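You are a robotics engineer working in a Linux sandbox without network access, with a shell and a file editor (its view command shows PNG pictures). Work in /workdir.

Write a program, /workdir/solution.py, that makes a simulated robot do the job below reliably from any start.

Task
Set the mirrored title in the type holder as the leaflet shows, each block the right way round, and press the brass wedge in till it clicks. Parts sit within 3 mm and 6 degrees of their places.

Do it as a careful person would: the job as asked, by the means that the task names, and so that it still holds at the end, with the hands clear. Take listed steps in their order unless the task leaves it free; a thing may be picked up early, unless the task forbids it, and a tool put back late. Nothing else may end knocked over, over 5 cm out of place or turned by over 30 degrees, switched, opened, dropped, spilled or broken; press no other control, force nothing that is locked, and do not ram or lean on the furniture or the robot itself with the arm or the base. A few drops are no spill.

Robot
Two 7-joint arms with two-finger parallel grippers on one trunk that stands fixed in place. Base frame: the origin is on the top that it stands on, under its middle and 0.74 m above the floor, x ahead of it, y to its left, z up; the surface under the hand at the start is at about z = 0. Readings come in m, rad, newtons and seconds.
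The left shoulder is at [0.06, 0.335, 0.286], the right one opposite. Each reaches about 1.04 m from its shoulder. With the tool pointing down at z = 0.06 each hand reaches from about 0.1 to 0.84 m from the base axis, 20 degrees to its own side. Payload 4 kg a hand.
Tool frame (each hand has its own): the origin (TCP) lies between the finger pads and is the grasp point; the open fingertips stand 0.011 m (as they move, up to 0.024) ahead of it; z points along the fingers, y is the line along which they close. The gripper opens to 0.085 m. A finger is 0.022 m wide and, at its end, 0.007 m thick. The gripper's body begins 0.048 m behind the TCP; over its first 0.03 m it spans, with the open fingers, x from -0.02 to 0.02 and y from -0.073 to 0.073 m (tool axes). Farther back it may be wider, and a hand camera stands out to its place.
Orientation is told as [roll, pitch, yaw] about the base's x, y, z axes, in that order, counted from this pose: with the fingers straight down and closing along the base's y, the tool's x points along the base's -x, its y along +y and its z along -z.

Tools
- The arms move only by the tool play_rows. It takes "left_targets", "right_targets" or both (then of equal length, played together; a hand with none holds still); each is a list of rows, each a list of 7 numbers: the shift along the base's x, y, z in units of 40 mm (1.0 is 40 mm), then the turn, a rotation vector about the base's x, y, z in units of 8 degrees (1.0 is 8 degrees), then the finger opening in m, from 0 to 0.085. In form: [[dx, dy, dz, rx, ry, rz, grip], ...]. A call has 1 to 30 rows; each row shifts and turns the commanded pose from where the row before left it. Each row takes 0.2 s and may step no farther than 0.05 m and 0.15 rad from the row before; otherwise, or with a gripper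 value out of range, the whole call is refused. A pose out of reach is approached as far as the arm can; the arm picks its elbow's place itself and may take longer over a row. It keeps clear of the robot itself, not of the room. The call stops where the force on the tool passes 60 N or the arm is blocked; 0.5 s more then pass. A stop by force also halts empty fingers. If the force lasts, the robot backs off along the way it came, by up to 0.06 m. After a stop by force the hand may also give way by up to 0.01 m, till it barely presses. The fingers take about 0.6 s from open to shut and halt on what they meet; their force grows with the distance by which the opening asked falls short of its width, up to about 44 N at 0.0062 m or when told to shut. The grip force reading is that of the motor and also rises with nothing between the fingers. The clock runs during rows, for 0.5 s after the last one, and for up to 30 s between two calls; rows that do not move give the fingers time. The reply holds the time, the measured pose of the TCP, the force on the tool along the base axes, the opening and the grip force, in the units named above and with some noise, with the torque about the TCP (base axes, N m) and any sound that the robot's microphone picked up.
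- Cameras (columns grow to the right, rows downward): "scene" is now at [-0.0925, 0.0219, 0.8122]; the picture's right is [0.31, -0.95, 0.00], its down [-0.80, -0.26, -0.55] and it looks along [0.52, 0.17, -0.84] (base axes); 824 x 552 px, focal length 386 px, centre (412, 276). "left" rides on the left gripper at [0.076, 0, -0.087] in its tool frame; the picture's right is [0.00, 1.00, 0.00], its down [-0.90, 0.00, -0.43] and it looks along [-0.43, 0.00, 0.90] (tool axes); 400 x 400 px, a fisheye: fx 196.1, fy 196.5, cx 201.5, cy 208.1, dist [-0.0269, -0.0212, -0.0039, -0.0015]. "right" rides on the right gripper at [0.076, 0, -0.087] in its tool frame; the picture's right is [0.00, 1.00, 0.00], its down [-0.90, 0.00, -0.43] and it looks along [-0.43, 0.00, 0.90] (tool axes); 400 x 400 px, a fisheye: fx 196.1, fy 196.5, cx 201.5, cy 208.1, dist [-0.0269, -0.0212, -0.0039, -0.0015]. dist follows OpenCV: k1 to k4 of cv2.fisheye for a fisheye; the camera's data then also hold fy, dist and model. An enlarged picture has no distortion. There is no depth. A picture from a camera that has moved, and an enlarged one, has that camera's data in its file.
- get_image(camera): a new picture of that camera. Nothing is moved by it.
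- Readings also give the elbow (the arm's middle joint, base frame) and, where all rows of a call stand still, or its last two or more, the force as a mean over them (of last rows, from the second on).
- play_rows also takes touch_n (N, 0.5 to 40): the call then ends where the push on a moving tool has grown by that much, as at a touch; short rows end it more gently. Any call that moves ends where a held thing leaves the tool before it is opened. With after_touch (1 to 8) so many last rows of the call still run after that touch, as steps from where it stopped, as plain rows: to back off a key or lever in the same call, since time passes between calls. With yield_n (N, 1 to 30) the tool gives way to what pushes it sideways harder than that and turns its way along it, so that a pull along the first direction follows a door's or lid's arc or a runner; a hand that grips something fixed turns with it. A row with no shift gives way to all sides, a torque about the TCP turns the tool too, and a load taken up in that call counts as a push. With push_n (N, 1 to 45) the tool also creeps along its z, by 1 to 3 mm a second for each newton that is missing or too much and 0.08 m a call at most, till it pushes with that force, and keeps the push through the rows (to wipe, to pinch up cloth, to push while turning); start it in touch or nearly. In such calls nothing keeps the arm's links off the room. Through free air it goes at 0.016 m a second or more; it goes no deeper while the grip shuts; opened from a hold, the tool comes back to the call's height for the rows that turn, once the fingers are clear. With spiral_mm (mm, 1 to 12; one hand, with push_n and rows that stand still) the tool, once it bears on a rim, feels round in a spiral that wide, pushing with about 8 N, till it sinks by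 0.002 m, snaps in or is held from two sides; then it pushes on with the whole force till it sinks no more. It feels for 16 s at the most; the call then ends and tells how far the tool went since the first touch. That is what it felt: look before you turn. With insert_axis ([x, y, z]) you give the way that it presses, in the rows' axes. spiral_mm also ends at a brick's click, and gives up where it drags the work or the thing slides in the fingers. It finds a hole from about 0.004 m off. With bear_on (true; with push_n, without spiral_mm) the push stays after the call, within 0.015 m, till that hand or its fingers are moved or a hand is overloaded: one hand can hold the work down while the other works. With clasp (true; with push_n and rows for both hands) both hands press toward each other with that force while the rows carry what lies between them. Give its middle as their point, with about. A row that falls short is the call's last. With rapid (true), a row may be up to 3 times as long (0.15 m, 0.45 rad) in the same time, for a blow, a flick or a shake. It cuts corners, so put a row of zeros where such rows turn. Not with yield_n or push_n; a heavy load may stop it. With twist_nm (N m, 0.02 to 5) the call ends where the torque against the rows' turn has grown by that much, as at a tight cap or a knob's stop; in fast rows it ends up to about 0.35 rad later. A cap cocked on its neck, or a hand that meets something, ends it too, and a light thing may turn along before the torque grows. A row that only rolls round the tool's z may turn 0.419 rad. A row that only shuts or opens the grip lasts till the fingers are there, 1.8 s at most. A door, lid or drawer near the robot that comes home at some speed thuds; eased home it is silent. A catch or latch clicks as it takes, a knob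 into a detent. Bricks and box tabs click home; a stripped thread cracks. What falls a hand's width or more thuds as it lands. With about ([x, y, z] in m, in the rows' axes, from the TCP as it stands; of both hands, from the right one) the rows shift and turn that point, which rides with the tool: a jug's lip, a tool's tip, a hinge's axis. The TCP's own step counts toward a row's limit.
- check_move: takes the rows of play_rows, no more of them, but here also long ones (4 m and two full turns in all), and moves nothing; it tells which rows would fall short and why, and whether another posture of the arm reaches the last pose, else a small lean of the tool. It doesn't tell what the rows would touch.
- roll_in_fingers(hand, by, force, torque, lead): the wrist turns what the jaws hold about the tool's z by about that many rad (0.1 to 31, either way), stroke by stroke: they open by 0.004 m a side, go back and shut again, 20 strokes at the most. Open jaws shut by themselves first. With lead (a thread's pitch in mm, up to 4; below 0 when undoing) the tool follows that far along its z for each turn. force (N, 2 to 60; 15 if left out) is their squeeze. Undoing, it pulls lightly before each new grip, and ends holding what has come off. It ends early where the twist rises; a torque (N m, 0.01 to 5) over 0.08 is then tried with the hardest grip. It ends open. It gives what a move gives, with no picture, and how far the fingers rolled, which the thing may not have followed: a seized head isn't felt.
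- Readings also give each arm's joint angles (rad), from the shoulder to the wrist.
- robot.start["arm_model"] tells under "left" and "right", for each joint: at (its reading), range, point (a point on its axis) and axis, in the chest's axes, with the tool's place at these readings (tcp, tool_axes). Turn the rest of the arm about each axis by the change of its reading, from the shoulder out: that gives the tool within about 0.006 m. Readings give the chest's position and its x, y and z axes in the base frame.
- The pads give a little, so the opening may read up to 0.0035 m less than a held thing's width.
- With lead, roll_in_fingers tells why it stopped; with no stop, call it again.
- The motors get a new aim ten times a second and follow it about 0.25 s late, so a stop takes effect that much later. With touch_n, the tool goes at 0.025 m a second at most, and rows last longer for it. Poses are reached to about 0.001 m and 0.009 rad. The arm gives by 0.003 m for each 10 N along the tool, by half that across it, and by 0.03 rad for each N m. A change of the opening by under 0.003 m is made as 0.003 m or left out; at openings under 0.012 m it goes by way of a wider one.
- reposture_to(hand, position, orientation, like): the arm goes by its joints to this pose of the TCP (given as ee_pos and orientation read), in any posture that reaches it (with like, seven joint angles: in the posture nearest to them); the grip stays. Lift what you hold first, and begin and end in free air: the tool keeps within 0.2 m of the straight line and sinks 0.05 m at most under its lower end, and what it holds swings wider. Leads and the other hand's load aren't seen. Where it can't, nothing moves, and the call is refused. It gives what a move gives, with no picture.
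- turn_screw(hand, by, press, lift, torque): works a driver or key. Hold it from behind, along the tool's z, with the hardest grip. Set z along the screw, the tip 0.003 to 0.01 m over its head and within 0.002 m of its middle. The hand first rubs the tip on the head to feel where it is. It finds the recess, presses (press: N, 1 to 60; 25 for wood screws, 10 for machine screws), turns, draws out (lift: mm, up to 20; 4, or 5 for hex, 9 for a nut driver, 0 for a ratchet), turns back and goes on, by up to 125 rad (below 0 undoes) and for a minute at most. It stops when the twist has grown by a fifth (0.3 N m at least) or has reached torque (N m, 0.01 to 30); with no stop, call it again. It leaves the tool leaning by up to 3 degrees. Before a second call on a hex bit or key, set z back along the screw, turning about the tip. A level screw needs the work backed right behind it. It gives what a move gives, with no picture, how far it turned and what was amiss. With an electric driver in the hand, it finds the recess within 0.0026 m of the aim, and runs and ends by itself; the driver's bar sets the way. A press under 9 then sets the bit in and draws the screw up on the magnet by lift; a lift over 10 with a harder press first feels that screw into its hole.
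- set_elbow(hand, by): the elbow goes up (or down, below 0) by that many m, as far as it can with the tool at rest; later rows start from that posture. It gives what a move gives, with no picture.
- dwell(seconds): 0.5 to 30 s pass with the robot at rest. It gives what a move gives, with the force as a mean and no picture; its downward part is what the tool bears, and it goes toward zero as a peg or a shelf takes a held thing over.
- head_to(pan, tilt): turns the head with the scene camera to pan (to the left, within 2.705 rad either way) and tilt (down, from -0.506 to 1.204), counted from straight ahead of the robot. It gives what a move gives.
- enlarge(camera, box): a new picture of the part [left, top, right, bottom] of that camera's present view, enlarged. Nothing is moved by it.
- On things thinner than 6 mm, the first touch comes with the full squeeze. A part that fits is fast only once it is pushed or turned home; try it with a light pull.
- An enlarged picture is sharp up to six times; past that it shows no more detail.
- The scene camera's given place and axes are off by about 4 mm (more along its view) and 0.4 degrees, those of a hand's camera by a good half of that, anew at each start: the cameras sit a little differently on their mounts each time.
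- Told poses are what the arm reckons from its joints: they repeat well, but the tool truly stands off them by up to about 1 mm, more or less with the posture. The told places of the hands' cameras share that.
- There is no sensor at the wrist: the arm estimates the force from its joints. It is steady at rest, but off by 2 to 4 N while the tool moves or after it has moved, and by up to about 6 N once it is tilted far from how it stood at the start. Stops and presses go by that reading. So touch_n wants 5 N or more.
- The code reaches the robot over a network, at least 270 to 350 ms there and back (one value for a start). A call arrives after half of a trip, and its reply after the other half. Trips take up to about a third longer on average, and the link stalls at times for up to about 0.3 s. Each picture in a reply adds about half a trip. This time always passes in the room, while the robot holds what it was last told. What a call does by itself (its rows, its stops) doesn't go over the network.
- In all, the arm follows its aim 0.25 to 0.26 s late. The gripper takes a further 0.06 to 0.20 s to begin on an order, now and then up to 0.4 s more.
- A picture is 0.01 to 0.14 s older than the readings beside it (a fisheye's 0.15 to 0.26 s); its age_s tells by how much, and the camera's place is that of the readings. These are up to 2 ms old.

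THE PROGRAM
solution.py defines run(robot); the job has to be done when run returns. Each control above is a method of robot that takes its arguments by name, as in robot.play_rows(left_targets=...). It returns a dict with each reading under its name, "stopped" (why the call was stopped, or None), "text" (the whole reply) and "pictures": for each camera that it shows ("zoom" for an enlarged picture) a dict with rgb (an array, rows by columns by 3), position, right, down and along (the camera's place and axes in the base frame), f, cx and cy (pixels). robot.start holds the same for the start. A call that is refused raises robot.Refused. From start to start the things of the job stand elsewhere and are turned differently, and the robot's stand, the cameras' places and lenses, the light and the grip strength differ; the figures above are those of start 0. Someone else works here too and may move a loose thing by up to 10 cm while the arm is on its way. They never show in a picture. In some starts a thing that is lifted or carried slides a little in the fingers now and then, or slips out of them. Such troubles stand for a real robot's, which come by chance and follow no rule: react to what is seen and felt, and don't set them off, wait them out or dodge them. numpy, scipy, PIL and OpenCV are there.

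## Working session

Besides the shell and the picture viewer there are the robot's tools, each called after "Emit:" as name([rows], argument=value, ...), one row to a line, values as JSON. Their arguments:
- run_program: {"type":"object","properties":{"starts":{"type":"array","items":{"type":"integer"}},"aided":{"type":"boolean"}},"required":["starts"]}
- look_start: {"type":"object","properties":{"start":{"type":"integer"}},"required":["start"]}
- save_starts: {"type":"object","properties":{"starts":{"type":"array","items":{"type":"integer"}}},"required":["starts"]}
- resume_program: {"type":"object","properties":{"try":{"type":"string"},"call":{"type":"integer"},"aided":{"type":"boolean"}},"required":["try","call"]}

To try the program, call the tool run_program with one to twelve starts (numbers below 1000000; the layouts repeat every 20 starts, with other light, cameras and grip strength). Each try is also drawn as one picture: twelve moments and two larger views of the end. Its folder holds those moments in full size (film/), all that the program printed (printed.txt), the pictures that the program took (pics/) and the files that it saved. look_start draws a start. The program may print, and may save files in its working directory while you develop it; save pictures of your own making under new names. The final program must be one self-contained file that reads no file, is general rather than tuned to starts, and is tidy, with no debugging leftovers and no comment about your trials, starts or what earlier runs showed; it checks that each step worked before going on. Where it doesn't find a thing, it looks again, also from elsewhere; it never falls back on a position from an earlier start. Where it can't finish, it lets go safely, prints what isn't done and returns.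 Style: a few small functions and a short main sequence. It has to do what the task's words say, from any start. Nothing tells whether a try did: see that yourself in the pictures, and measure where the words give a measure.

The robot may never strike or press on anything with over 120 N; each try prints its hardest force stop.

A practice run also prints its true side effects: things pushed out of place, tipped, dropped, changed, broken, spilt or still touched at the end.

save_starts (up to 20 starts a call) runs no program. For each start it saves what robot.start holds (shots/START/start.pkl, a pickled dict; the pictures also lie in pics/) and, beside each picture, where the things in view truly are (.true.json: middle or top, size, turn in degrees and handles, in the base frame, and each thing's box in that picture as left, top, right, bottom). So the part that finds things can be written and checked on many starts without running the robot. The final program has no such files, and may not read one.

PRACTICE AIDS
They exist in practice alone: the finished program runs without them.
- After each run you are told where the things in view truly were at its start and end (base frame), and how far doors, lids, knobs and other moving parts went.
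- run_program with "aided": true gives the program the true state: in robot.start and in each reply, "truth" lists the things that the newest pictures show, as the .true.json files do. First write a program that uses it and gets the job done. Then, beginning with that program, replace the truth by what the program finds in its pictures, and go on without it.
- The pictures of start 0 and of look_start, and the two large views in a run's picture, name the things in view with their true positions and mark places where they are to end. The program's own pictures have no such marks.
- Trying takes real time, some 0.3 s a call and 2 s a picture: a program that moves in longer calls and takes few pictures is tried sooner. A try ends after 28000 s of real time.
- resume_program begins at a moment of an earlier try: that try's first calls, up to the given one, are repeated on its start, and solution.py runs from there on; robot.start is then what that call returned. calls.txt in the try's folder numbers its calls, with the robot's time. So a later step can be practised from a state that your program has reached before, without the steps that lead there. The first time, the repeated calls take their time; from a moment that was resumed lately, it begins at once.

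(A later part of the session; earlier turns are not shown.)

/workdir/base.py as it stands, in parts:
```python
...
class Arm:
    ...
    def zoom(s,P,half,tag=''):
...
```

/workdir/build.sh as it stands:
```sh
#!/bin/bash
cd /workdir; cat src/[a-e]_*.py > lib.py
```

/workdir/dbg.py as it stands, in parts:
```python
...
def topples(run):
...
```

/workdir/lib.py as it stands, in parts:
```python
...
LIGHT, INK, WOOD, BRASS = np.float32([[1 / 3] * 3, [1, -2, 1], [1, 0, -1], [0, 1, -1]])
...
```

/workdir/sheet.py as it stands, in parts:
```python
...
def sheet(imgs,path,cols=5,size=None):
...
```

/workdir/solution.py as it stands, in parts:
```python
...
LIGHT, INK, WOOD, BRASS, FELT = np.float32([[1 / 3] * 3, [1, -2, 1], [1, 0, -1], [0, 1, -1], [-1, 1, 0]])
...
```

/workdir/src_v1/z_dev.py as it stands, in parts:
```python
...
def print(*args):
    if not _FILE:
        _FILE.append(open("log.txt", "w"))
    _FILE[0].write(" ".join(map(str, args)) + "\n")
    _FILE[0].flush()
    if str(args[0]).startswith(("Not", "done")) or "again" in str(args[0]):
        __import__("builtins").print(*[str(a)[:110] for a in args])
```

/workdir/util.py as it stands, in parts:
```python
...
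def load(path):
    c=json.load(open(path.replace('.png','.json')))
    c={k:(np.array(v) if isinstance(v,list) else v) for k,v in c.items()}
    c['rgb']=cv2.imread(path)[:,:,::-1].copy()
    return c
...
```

```bash
cd /workdir && cat src/e_job.py src/z_dev.py; cat dbg.py t10.py
```

```text
# ---------------------------------------------------------------- the bench

class Bench:
    """The robot at its bench, with what it knows of the holder and the parts."""

    def __init__(self, robot):
        self.robot = robot
        self.arms = [Arm(robot, "right"), Arm(robot, "left")]
        self.head = self.holder = self.setter = None
        self.loose, self.seated = [], []

    def park(self, but=None):
        for arm in self.arms:
            if arm is not but:
                arm.park()

    def find_holder(self):
        for arm in self.arms:
            arm.straighten()
        for pan in (.45, 0, .9, -.45):
            self.robot.head_to(pan=pan, tilt=1.05)
            picture = self.robot.get_image(camera="scene")["pictures"]["scene"]
            self.head = Camera(self.robot, "scene", picture)
            for guess in spot_holders(View(picture)):
                view = self.head.look(guess, 110)
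                holder = fit_holder(view, guess)
                for arm in self.arms if holder is not None else ():
                    self.park(but=arm)
                    self.setter, self.holder = arm, arm.measure_holder(upright(raised(holder, -holder[2, 3])))
                    if self.holder is not None:
                        self.head.fix = calibrate([view], self.holder, [.05] * 6)[1]
                        return
        raise Trouble("the holder was not found")

    def see(self, camera, place, half):
        """Look at a square of the bench, remember the loose parts on it and return them."""
        plane = pose(*place[:2, 3], 3, yaw_of(self.holder))
        expected = [part for part in self.loose if distance(part.pose, plane) < half]
        found = [part for part in find_parts(camera.look(raised(plane, 12), 1.1 * half), plane, half, expected)
                 if (inv(self.holder) @ part.pose)[1, 3] < LEAFLET_AT
                 and all(distance(part.pose, other.pose) > 8 for other in self.seated)]
        self.loose = found + [part for part in self.loose if all(distance(part.pose, new.pose) > 12 for new in found)]
        return found

    def forget(self, part):
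        self.loose = self.others_than(part, self.loose)

    @staticmethod
    def others_than(part, parts):
        return [other for other in parts if distance(other.pose, part.pose) > 1]

    def search(self):
        """Look over the bench, first with the head, then with the hands, pausing after each look."""
        yield
        self.park()
        for x, y in product((-220, -440, 0), (50, -190)):
            self.see(self.head, self.holder @ pose(x, y), 135)
        yield
        hidden = pose(140, 480)
        places = [self.holder @ pose(x, y) for x, y in product(range(-520, 100, 140), (-300, -170, -40, 90))]
        for place in sorted(places, key=lambda place: distance(place, hidden)):
            for arm in sorted(self.arms, key=lambda arm: arm.parked):
                hand = arm.lookout(place)
                if distance(hand, raised(place, hand[2, 3])) < 150:
                    self.park(but=arm)
                    if arm.can_pass(hand):
                        arm.opening = 85
                        arm.travel(hand)
                        self.see(arm.camera, place, 100)
                        yield
                        break

    def find(self, name):
        """The loose parts of this name."""
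        for _ in self.search():
            parts = [part for part in self.loose if part.name == name]
            if parts:
                return parts
        raise Trouble(f"no loose {name} was found")

    def opening_for(self, part, grip):
        others = self.others_than(part, self.loose + self.seated)
        return safe_opening(part.name, grip, part.pose @ grip, others, self.holder)

    def moves(self, arm, part, grips, targets):
        """The ways in which an arm has the reach and the room to carry a part to one of the targets."""
        for grip, turned_part in product(grips, ways_round(part)):
            hand = turned_part.pose @ grip
            if arm.reaches(hand) and arm.reaches(above(hand)) and self.opening_for(turned_part, grip):
                yield from (Move(arm, turned_part, grip, target) for target in targets
                            if arm.reaches(target @ grip) and arm.reaches(above(target @ grip)))

    def setting_moves(self, part, slot):
        return self.moves(self.setter, part, setting_grips(part.name), [self.holder @ slot.pose])

    def shifting_moves(self, part, slot):
        """Moves to a free spot from which the part can be set."""
        self.park()
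        plane = self.holder @ pose(-140, -20, 3)
        spots = blank_spots(self.head.look(plane, 190), plane, 170, 56 if part.name == "wedge" else 36)
        targets = [spot @ pose(yaw=yaw) for spot in spots[:60:6] for yaw in range(0, 360, 45)]
        targets = [target for target in targets if any(self.setting_moves(Part(part.name, target), slot))]
        for grip, arm in product(shifting_grips(part.name), self.arms):
            free = [target for target in targets if self.opening_for(Part(part.name, target), grip)]
            yield from islice(self.moves(arm, part, [grip], free), 0, 12, 4)

    def first_possible(self, moves):
        for move in moves:
            take, put = move.part.pose @ move.grip, move.target @ move.grip
            self.park(but=move.arm)
            if move.arm.can_pass(above(take), take, above(take), above(put), put):
                return move
        return None


# ---------------------------------------------------------------- handling

def take(bench, move):
    """Look at a part from close by, grip it and lift it."""
    arm, part, grip, _ = move
    arm.opening = span(part.name, grip) + 14
    arm.travel(above(part.pose @ grip))
    seen = [turned_part for found in bench.see(arm.camera, part.pose, 60) for turned_part in ways_round(found)
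            if found.name == part.name and distance(found.pose, part.pose) < 12
            and norm(turn_between(turned_part.pose, part.pose)) < 15]
    if not seen:
        bench.forget(part)
        raise Trouble(f"{part.name} is no longer where it was")
    part = Part(part.name, upright(seen[0].pose))
    hand, opening = part.pose @ grip, bench.opening_for(part, grip)
    if not opening:
        raise Trouble(f"there is no room for the fingers round {part.name}")
    bench.forget(part)
    arm.opening = opening
    arm.move(raised(hand, 18))
    arm.feel(hand, force=8, step=3)
    if distance(arm.hand, hand) > 3:
        raise Trouble(f"the fingers met something above {part.name}")
    arm.set_opening(span(part.name, grip) - 7)
    arm.load = Load(span(part.name, grip), hand)
    arm.move(above(hand))
    if not arm.holds():
        raise Trouble(f"{part.name} is not in the fingers")


def measure_grip(arm, name, grip):
    """The grip as the hand's camera shows it."""
    held = Part(name, arm.hand @ inv(grip))
    view = arm.camera.look(raised(held.pose, 15), 55 if name == "wedge" else 30)
    fits = [refine(view, Part(name, held.pose @ pose(x, 0, z)), (3, .5, 3, .5, .7, .5), held_edges)
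            for x, z in ((0, 0), (3, 0), (-3, 0), (0, 4), (0, -4))]
    score, held = max(fits, key=lambda fit: fit[0])
    seen = inv(held.pose) @ arm.hand
    print("   grip", name, round(score, 2), np.round(seen[:3, 3] - grip[:3, 3], 1), np.round(turn_between(grip, seen), 1))
    if not arm.holds() or score < .5 or distance(seen, grip) > 6:
        raise Trouble(f"{name} has slid in the fingers")
    return seen


def insert(arm, holder, slot, grip):
    """Lower the held part into its slot, push a block up to its left neighbour, and let go."""
    is_block = slot.name != "wedge"
    lead = 1.5 * is_block
    for x, y in ((0, 0), (1, 0), (0, .9), (0, -.9)):
        arm.travel(above(holder @ pose(lead + x, y) @ slot.pose @ grip))
        grip = measure_grip(arm, slot.name, grip)
        hand = holder @ pose(lead + x, y) @ slot.pose @ grip
        arm.move(raised(hand, 24))
        arm.feel(raised(hand, -3))
        print("   down", np.round((inv(holder) @ arm.hand - inv(holder) @ hand)[:3, 3], 1))
        if arm.hand[2, 3] - hand[2, 3] < (2.5 if is_block else 4):
            break
    else:
        raise Trouble(f"{slot.name} does not go into its slot")
    if is_block:
        arm.slide(holder[:3, 0] * -(lead + x + .7))
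    arm.release()


def is_seated(view, holder, slot):
    score, part = refine(view, Part(slot.name, holder @ slot.pose), (2, 2, 2, 3, 1, 1), face_edges)
    off = inv(holder @ slot.pose) @ part.pose
    print("   seated", slot.name, round(score, 2), np.round(off[:3, 3], 1), np.round(turn_between(np.eye(4), off), 1))
    return score > .5 and norm(off[:2, 3]) < 2.5 and abs(off[2, 3]) < 4 and norm(turn_between(np.eye(4), off)) < 5


def set_part(bench, slot):
    """Bring a part into its slot, by way of a free spot where it cannot be gripped for that as it lies."""
    for _ in range(5):
        parts = bench.find(slot.name)
        try:
            move = bench.first_possible(move for part in parts for move in bench.setting_moves(part, slot))
            if move:
                print(slot.name, move.arm.side, round(yaw_of(move.grip)))
                take(bench, move)
                insert(move.arm, bench.holder, slot, move.grip)
                if is_seated(move.arm.camera.look(raised(move.target, BODY), 55), bench.holder, slot):
                    bench.seated.append(Part(slot.name, move.target))
                    return
                raise Trouble(f"{slot.name} does not sit right")
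            move = bench.first_possible(bench.shifting_moves(parts[0], slot))
            if not move:
                raise Trouble(f"{slot.name} cannot be gripped")
            print("shift", slot.name, move.arm.side, np.round(move.grip[:3, :3], 1).tolist(), move.target[:3, 3])
            take(bench, move)
            move.arm.put_down(move.target @ move.grip)
            bench.see(move.arm.camera, move.target, 60)
        except Trouble as trouble:
            print(f"{trouble}; trying again")
            for arm in bench.arms:
                arm.let_go()
    raise Trouble(f"{slot.name} could not be set")


def over_holder(bench, x, height):
    """Bring the setting hand upright over the holder's middle line, closing along the rows; returns its arm."""
    arm = bench.setter
    bench.park(but=arm)
    for yaw in (90, -90):
        hand = bench.holder @ pose(x, 0, height, yaw)
        if arm.reaches(hand) and arm.can_pass(hand):
            arm.travel(hand)
            return arm
    raise Trouble("the hand does not reach the holder")


def unseated(bench, wanted):
    """The slots that a look over the holder does not show rightly filled."""
    arm = over_holder(bench, 0, 75)
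    arm.set_opening(85)
    view = arm.camera.look(bench.holder @ pose(z=28), 65)
    return [slot for slot in wanted if not is_seated(view, bench.holder, slot)]


def press_wedge(bench):
    """Press on the wedge's middle with the shut fingers till it clicks."""
    for force in (30, 40):
        arm = over_holder(bench, WEDGE_AT, TRAVEL)
        arm.set_opening(0)
        arm.move(raised(arm.aim, 37 - TRAVEL))
        reply = arm.feel(raised(arm.aim, -24), force, step=1)
        print("press", arm.hand[2, 3], reply["stopped"], [k for k in reply if "sound" in k or "heard" in k], reply.get("heard"))
        arm.move(above(arm.aim))
        if any(sound in reply["text"] for sound in ("snap", "click")):
            return
    raise Trouble("the wedge did not click")


def run(robot):
    bench = Bench(robot)
    *blocks, wedge = slots()
    try:
        bench.find_holder()
        for slot in blocks:
            set_part(bench, slot)
        if unseated(bench, blocks):
            raise Trouble("not all blocks sit right")
        set_part(bench, wedge)
        press_wedge(bench)
        if unseated(bench, [*blocks, wedge]):
            raise Trouble("not all parts sit right")
        print("done")
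    except Trouble as trouble:
        print(f"Not finished: {trouble}")
    bench.park()


# ---- development hooks
import pickle as _pickle
_LOG = []
_View_init, _refine, _run = View.__init__, refine, run


def _init(self, picture, fix=np.eye(4)):
    _View_init(self, picture, fix)
    self.key = (np.array(picture["position"]), picture["f"], picture["cx"], picture["cy"], fix.copy(), float(np.sum(picture["rgb"])))


View.__init__ = _init


def refine(view, part, spread, model=part_edges):
    out = _refine(view, part, spread, model)
    if model is not part_edges:
        _LOG.append((model.__name__, view.key, part.name, part.pose, spread, out[0], out[1].pose))
    return out


def run(robot):
    try:
        _run(robot)
    finally:
        _pickle.dump(_LOG, open("fits.pkl", "wb"))


_FILE = []


def print(*args):
    if not _FILE:
        _FILE.append(open("log.txt", "w"))
    _FILE[0].write(" ".join(map(str, args)) + "\n")
    _FILE[0].flush()
    if str(args[0]).startswith(("Not", "done")) or "again" in str(args[0]):
        __import__("builtins").print(*[str(a)[:110] for a in args])
import glob, json, numpy as np, cv2, util
from lib import *
import lib
from sheet import sheet
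np.set_printoptions(suppress=True,precision=2,linewidth=200)
NAMES=['Y','B','A','B','heart','L','R','I','G']
def truth(start):
    t=json.load(open(f'/workdir/shots/{start%20}/pics/000_scene.true.json'))['things']
    return parts_of(t)
def parts_of(t):
    out=[]; W={v:k for k,v in WIDTHS.items()}
    for x in t:
        if x['name']=='type block': out.append(Part(W[round(x['size'][0]*1000)],pose(x['centre'][0]*1000,x['centre'][1]*1000,x['foot_top_z'][0]*1000,x['yaw'])))
        if x['name']=='locking wedge': out.append(Part('wedge',pose(x['centre'][0]*1000,x['centre'][1]*1000,x['foot_top_z'][0]*1000,x['yaw']+90)))
    return out
def six(f):
    e=Rotation.from_matrix(f[:3,:3]).as_euler('xyz',degrees=True)
    return np.r_[f[:3,3],e[::-1]]
def overlay(view,edges,frame,img=None,k=2,reach=.8):
    if img is None: img=cv2.resize(np.uint8(np.clip(view.rgb*1.3,0,255)),None,fx=k,fy=k,interpolation=cv2.INTER_CUBIC)
    pts,across,found,real=trace_edges(view,edges,frame,reach)
    px=view.pixels(frame,pts)
    slack = max(1, .35 * view.focal / distance(frame, view.pose))
    ok=real&(abs(((px-found)*across).sum(1))<slack)
    for p,o in zip(px,ok):
        cv2.circle(img,tuple(np.int32(np.round(((p+.5)*k-.5)*16))),16,(0,255,0) if o else (255,0,0),-1,cv2.LINE_AA,4)
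    return img
def zooms(run):
    return [util.load(f) for f in sorted(glob.glob(f'/workdir/runs/{run}/pics/*zoom.png'))]
import pickle
def fits(run):
    pics={}
    for f in sorted(glob.glob(f'/workdir/runs/{run}/pics/*zoom.json')):
        c=json.load(open(f)); pics[f]=np.r_[np.array(c['position'])*1000,c['f'],c['cx'],c['cy']]
    out=[]
    for model,key,name,p0,spread,score,p1 in pickle.load(open(f'/workdir/runs/{run}/fits.pkl','rb')):
        k=np.r_[key[0]*1000,key[1:4]]
        c=sorted(pics,key=lambda f:np.abs(pics[f]-k).sum())[:6]
        f=min(c,key=lambda f:abs(float(util.load(f.replace('.json','.png'))['rgb'].sum())-key[5]))
        out.append(dict(model=model,view=View({**util.load(f.replace('.json','.png')),'position':key[0]},key[4]),name=name,p0=p0,p1=p1,score=score,spread=spread,fix=key[4],file=f))
    return out
def topples(run):
    out=pickle.load(open(f'/workdir/runs/{run}/topple.pkl','rb'))
    for o in out:
        vs=[]
        for d in o['views']:
            v=View.__new__(View); v.__dict__.update(d); v.rgb=np.float32(v.rgb); vs.append(v)
        o['views']=vs; o['loose']=[Part(*p) for p in o['loose']]
    return out
from dbg import *
import time, multiprocessing as mp
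cv2.setNumThreads(1)
def job(a):
    r,i=a; t=topples(r)[i]; name=t['name']
    things=[x for x in t['truth'] if x['name'] in('type block','locking wedge')]
    c=[x for x in things if (x['name']=='locking wedge' if name=='wedge' else x['name']=='type block' and round(x['size'][0]*1000)==WIDTHS[name])]
    if not c: return None
    x=min(c,key=lambda x:norm(np.array(x['centre'])*1000-t['place'][:3,3])); ce=np.array(x['centre'])*1000
    if norm(ce[:2]-t['place'][:2,3])>60: return None
    known=[p for p,y in zip(parts_of(things),things) if y is not x and y['tilt']<5]
    known+=[around('B' if y['name']=='type block' else 'wedge',pose(*np.array(y['centre'])*1000,y['yaw']+90)) for y in things if y is not x and y['tilt']>=5]
    t0=time.time()
    L=spot_lumps(t['views'],name,t['place'],known)
    p=find_stray(t['views'],name,t['place'],known)
    s=f"{r} {name} tilt {x['tilt']} lumps {[np.round(l[:3,3]-ce).tolist() for l in L]} "
    ims=[]
    if p:
        s+=f"found {np.round(middle(p)[:3,3]-ce,1)} tilt {np.degrees(np.arccos(p.pose[2,2])):.0f} sup {np.mean([support(v,partial(part_edges,name),p.pose) for v in t['views']]):.2f} ink {inked(t['views'],p):.2f} t {time.time()-t0:.1f}"
        for v in t['views']:
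            im=overlay(v,partial(part_edges,name),p.pose,k=2)
            q=v.pixels(p.pose,np.array([0,0,23.]))*2; cv2.circle(im,tuple(np.int32(q)),4,(255,255,0),-1)
            ims.append(cv2.resize(cv2.getRectSubPix(im,(400,400) if name=='wedge' else (220,220),tuple(map(float,2*v.pixels(np.eye(4),ce)))),(200,200),interpolation=cv2.INTER_AREA))
    return s,ims
if __name__=='__main__':
    jobs=[(r,i) for r in ('014_start4','014_start7','014_start14','014_start19') for i in range(len(topples(r)))]
    R=[r for r in mp.Pool().map(job,jobs,1) if r]
    for s,_ in R: print(s)
    sheet([i for _,im in R for i in im],'v/a.png',9)
```

```bash
cd /workdir && cp keep_v1.py solution.py && ./build.sh && cat explore2.py sheet.py util.py && ls runs runs/014_start4 && cat > t11.py <<'E'
from dbg import *
ims=[]
for r in ('014_start4','014_start7','014_start14','014_start19'):
    for t in topples(r)[:2]:
        v=t['views'][0]
        L=np.log(v.rgb+8)
        w=L@WOOD
        ims.append(cv2.resize(np.uint8(np.clip(v.rgb,0,255)),(300,300)))
        ims.append(cv2.resize(cv2.applyColorMap(np.uint8(np.clip((w+.25)*200,0,255)),cv2.COLORMAP_JET)[...,::-1],(300,300)))
        print(r,t['name'],np.percentile(w,[5,25,50,75,95,99]))
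sheet(ims,'v/a.png',4)
E
python t11.py
```

```text
import pickle
def run(robot):
    bench = Bench(robot)
    bench.find_holder()
    arm = bench.setter
    wedge, = bench.find("wedge")
    out = []
    arm.opening = 85
    for grip in (pose(0, 0, 45, 180), pose(0, 0, 45, 0), pose(30, 0, 45, 180), pose(-30, 0, 45, 0), pose(60, 0, 45, 180), pose(-60, 0, 45, 0), pose(0, 0, 45, 90), pose(0, 0, 45, -90)):
        hand = wedge.pose @ grip
        if arm.reaches(hand) and arm.can_pass(hand):
            arm.travel(hand)
            out.append(arm.camera.look(raised(wedge.pose, 10), 55).__dict__)
            for end in (-42, 42):
                out.append(arm.camera.look(wedge.pose @ pose(end, 0, 10), 20).__dict__)
    pickle.dump((out, wedge.pose), open("wedge.pkl", "wb"))
    for radius in (430, 560):
        base = pose(60, -330, 110, 62) @ pose(radius)
        for lean, direction in [(30, d) for d in range(0, 360, 45)] + [(45, d) for d in (135, 180, 225, 0)] + [(60, d) for d in (160, 180, 200)]:
            hand = base @ pose(yaw=direction) @ pose(pitch=lean) @ pose(yaw=180 - direction)
            arm.travel(base @ pose(yaw=180))
            if not (arm.reaches(hand) and arm.can_pass(hand)):
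                print(radius, lean, direction, "no", round(norm(arm.to_wrist(hand))))
                continue
            try:
                arm.move(hand)
            except Trouble as t:
                print(t)
            r = robot.dwell(seconds=.5)
            e = 1000 * np.array(r["right_elbow"])
            print(radius, lean, direction, np.round(apply(inv(bench.holder), e)), np.round(np.degrees(r["right_joint angles"])))
    bench.park()
import numpy as np, cv2
def sheet(imgs,path,cols=5,size=None):
    imgs=[np.uint8(np.clip(i,0,255)) for i in imgs]
    if size: imgs=[cv2.resize(i,size,interpolation=cv2.INTER_AREA) for i in imgs]
    h=max(i.shape[0] for i in imgs); w=max(i.shape[1] for i in imgs)
    rows=(len(imgs)+cols-1)//cols
    out=np.zeros((rows*h,cols*w,3),np.uint8)
    for k,i in enumerate(imgs):
        if i.ndim==2: i=np.dstack([i]*3)
        out[k//cols*h:k//cols*h+i.shape[0],k%cols*w:k%cols*w+i.shape[1]]=i
    cv2.imwrite(path,out[:,:,::-1])
import numpy as np, json, cv2, pickle
def load(path):
    c=json.load(open(path.replace('.png','.json')))
    c={k:(np.array(v) if isinstance(v,list) else v) for k,v in c.items()}
    c['rgb']=cv2.imread(path)[:,:,::-1].copy()
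    return c
def ray(c,u,v):
    return c['along']+c['right']*(u-c['cx'])/c['f']+c['down']*(v-c['cy'])/c['f']
def hit(c,u,v,z):
    d=ray(c,u,v); return c['position']+d*(z-c['position'][2])/d[2]
def proj(c,P):
    d=np.asarray(P)-c['position']; z=d@c['along']
    return np.stack([c['cx']+c['f']*(d@c['right'])/z,c['cy']+c['f']*(d@c['down'])/z],-1)
def top(c,x0,x1,y0,y1,z,res):
    xs=np.arange(x1,x0,-res); ys=np.arange(y1,y0,-res)
    X,Y=np.meshgrid(xs,ys,indexing='ij')
    uv=proj(c,np.stack([X,Y,np.full_like(X,z)],-1)).astype('f4')
    return cv2.remap(c['rgb'],uv[...,0],uv[...,1],cv2.INTER_LINEAR)
def save(p,rgb): cv2.imwrite(p,np.ascontiguousarray(rgb[:,:,::-1]) if rgb.ndim==3 else rgb)
runs:
002_start12
004_start0
005_start0
006_start12
007_start12
007_start14
007_start15
007_start2
007_start5
007_start8
008_start5
009_start5
010_start0
010_start5
011_start0
011_start12
011_start2
011_start5
012_start0
012_start1
012_start3
012_start4
012_start6
012_start7
012_start8
012_start9
013_start10
013_start11
013_start13
013_start14
013_start15
013_start16
013_start17
013_start18
013_start19
014_start14
014_start19
014_start4
014_start7
015_start14

runs/014_start4:
calls.txt
film
film.png
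pics
printed.txt
solution.py
topple.pkl
014_start4 wedge [-0.16 -0.06  0.04  0.05  0.48  1.13]
014_start4 I [-0.15 -0.06  0.04  0.06  0.47  1.13]
014_start7 wedge [-0.1  -0.08  0.02  0.12  0.67  1.25]
014_start7 I [-0.09  0.    0.08  0.11  1.17  1.25]
014_start14 wedge [0.04 0.08 0.16 0.19 0.99 1.33]
014_start14 I [0.05 0.11 0.16 0.18 0.8  1.32]
014_start19 wedge [-0.05 -0.03  0.15  0.2   0.7   1.31]
014_start19 I [-0.05 -0.03  0.13  0.17  0.51  0.63]
```

View /workdir/v/a.png

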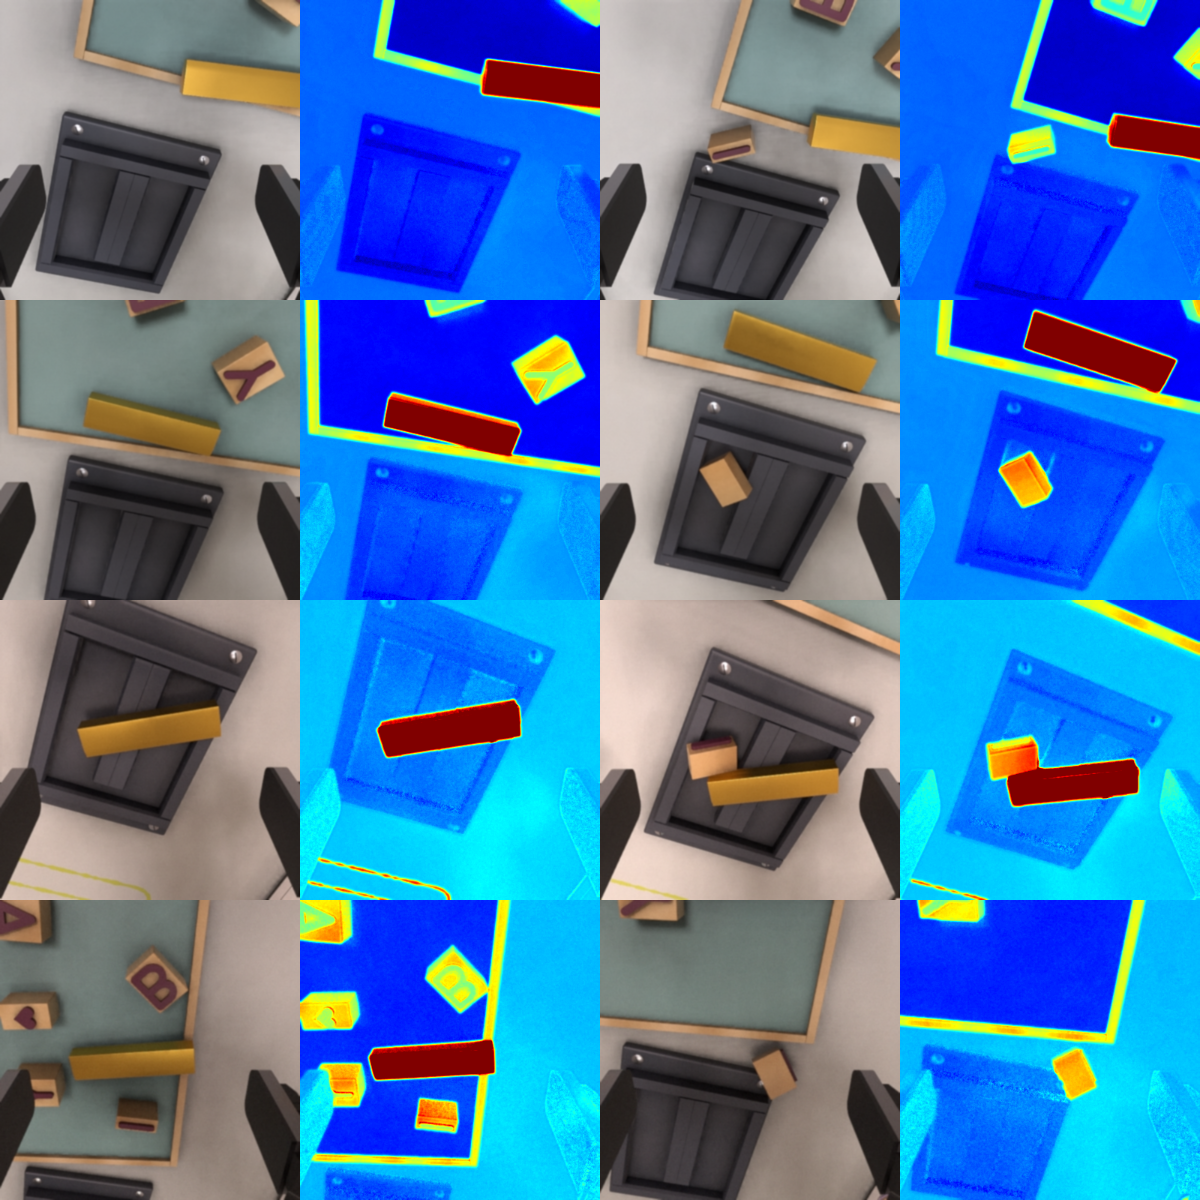

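```bash
cd /workdir && ls shots | wc -l && cat > t11.py <<'E'
from dbg import *
import os
rows=[]
for r in sorted(glob.glob('runs/01[1-3]*')):
    fs=sorted(glob.glob(r+'/pics/*zoom.png'))
    tab=[];wood=[]
    for f in fs[1:4]:
        L=np.log(cv2.GaussianBlur(np.float32(util.load(f)['rgb']),(0,0),1)+8)
        w=L@WOOD; l=L@LIGHT
        tab.append(np.median(w[l>np.percentile(l,70)]))
    for f in fs[-8:-3]:
        L=np.log(cv2.GaussianBlur(np.float32(util.load(f)['rgb']),(0,0),1)+8)
        w=L@WOOD; ink=L@INK; br=L@BRASS
        m=(ink>.3)
        m2=(w>np.mean(tab)+.22)&(ink<.15)&(br<.6)
        if m.sum()>500 and m2.sum()>500: wood.append([*np.percentile(w[m],[10,50]),*np.percentile(w[m2],[10,50,90]),np.percentile(br[m2],95)])
    print(r,np.round(np.mean(tab),2),np.round(np.median(wood,0),2) if wood else '')
E
python t11.py
```

```text
40
runs/011_start0 0.12 [0.39 0.42 0.44 0.56 0.75 0.48]
runs/011_start12 0.19 [0.41 0.49 0.56 0.65 0.75 0.5 ]
runs/011_start2 0.08 [0.33 0.38 0.48 0.56 0.64 0.38]
runs/011_start5 0.09 [0.33 0.36 0.38 0.5  0.62 0.41]
runs/012_start0 0.12 [0.38 0.43 0.51 0.6  0.69 0.41]
runs/012_start1 0.09 [0.38 0.45 0.36 0.47 0.57 0.34]
runs/012_start3 0.12 [0.25 0.3  0.4  0.55 0.66 0.38]
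runs/012_start4 0.04 [0.3  0.35 0.42 0.5  0.59 0.35]
runs/012_start6 0.11 [0.31 0.38 0.4  0.54 0.64 0.36]
runs/012_start7 0.09 [0.38 0.43 0.49 0.57 0.65 0.39]
runs/012_start8 0.12 [0.3  0.35 0.45 0.56 0.7  0.42]
runs/012_start9 0.12 [0.38 0.44 0.5  0.59 0.7  0.43]
runs/013_start10 0.11 [0.26 0.33 0.41 0.55 0.64 0.38]
runs/013_start11 0.08 [0.26 0.34 0.38 0.51 0.59 0.32]
runs/013_start13 0.12 [0.25 0.33 0.41 0.55 0.67 0.41]
runs/013_start14 0.16 [0.26 0.33 0.44 0.61 0.69 0.38]
runs/013_start15 0.09 [0.28 0.35 0.4  0.53 0.62 0.37]
runs/013_start16 0.11 [0.3  0.37 0.41 0.54 0.65 0.37]
runs/013_start17 0.03 [0.3  0.35 0.42 0.51 0.59 0.33]
runs/013_start18 -0.04 [0.23 0.35 0.28 0.42 0.53 0.36]
runs/013_start19 0.15 [0.34 0.4  0.44 0.59 0.67 0.38]
```

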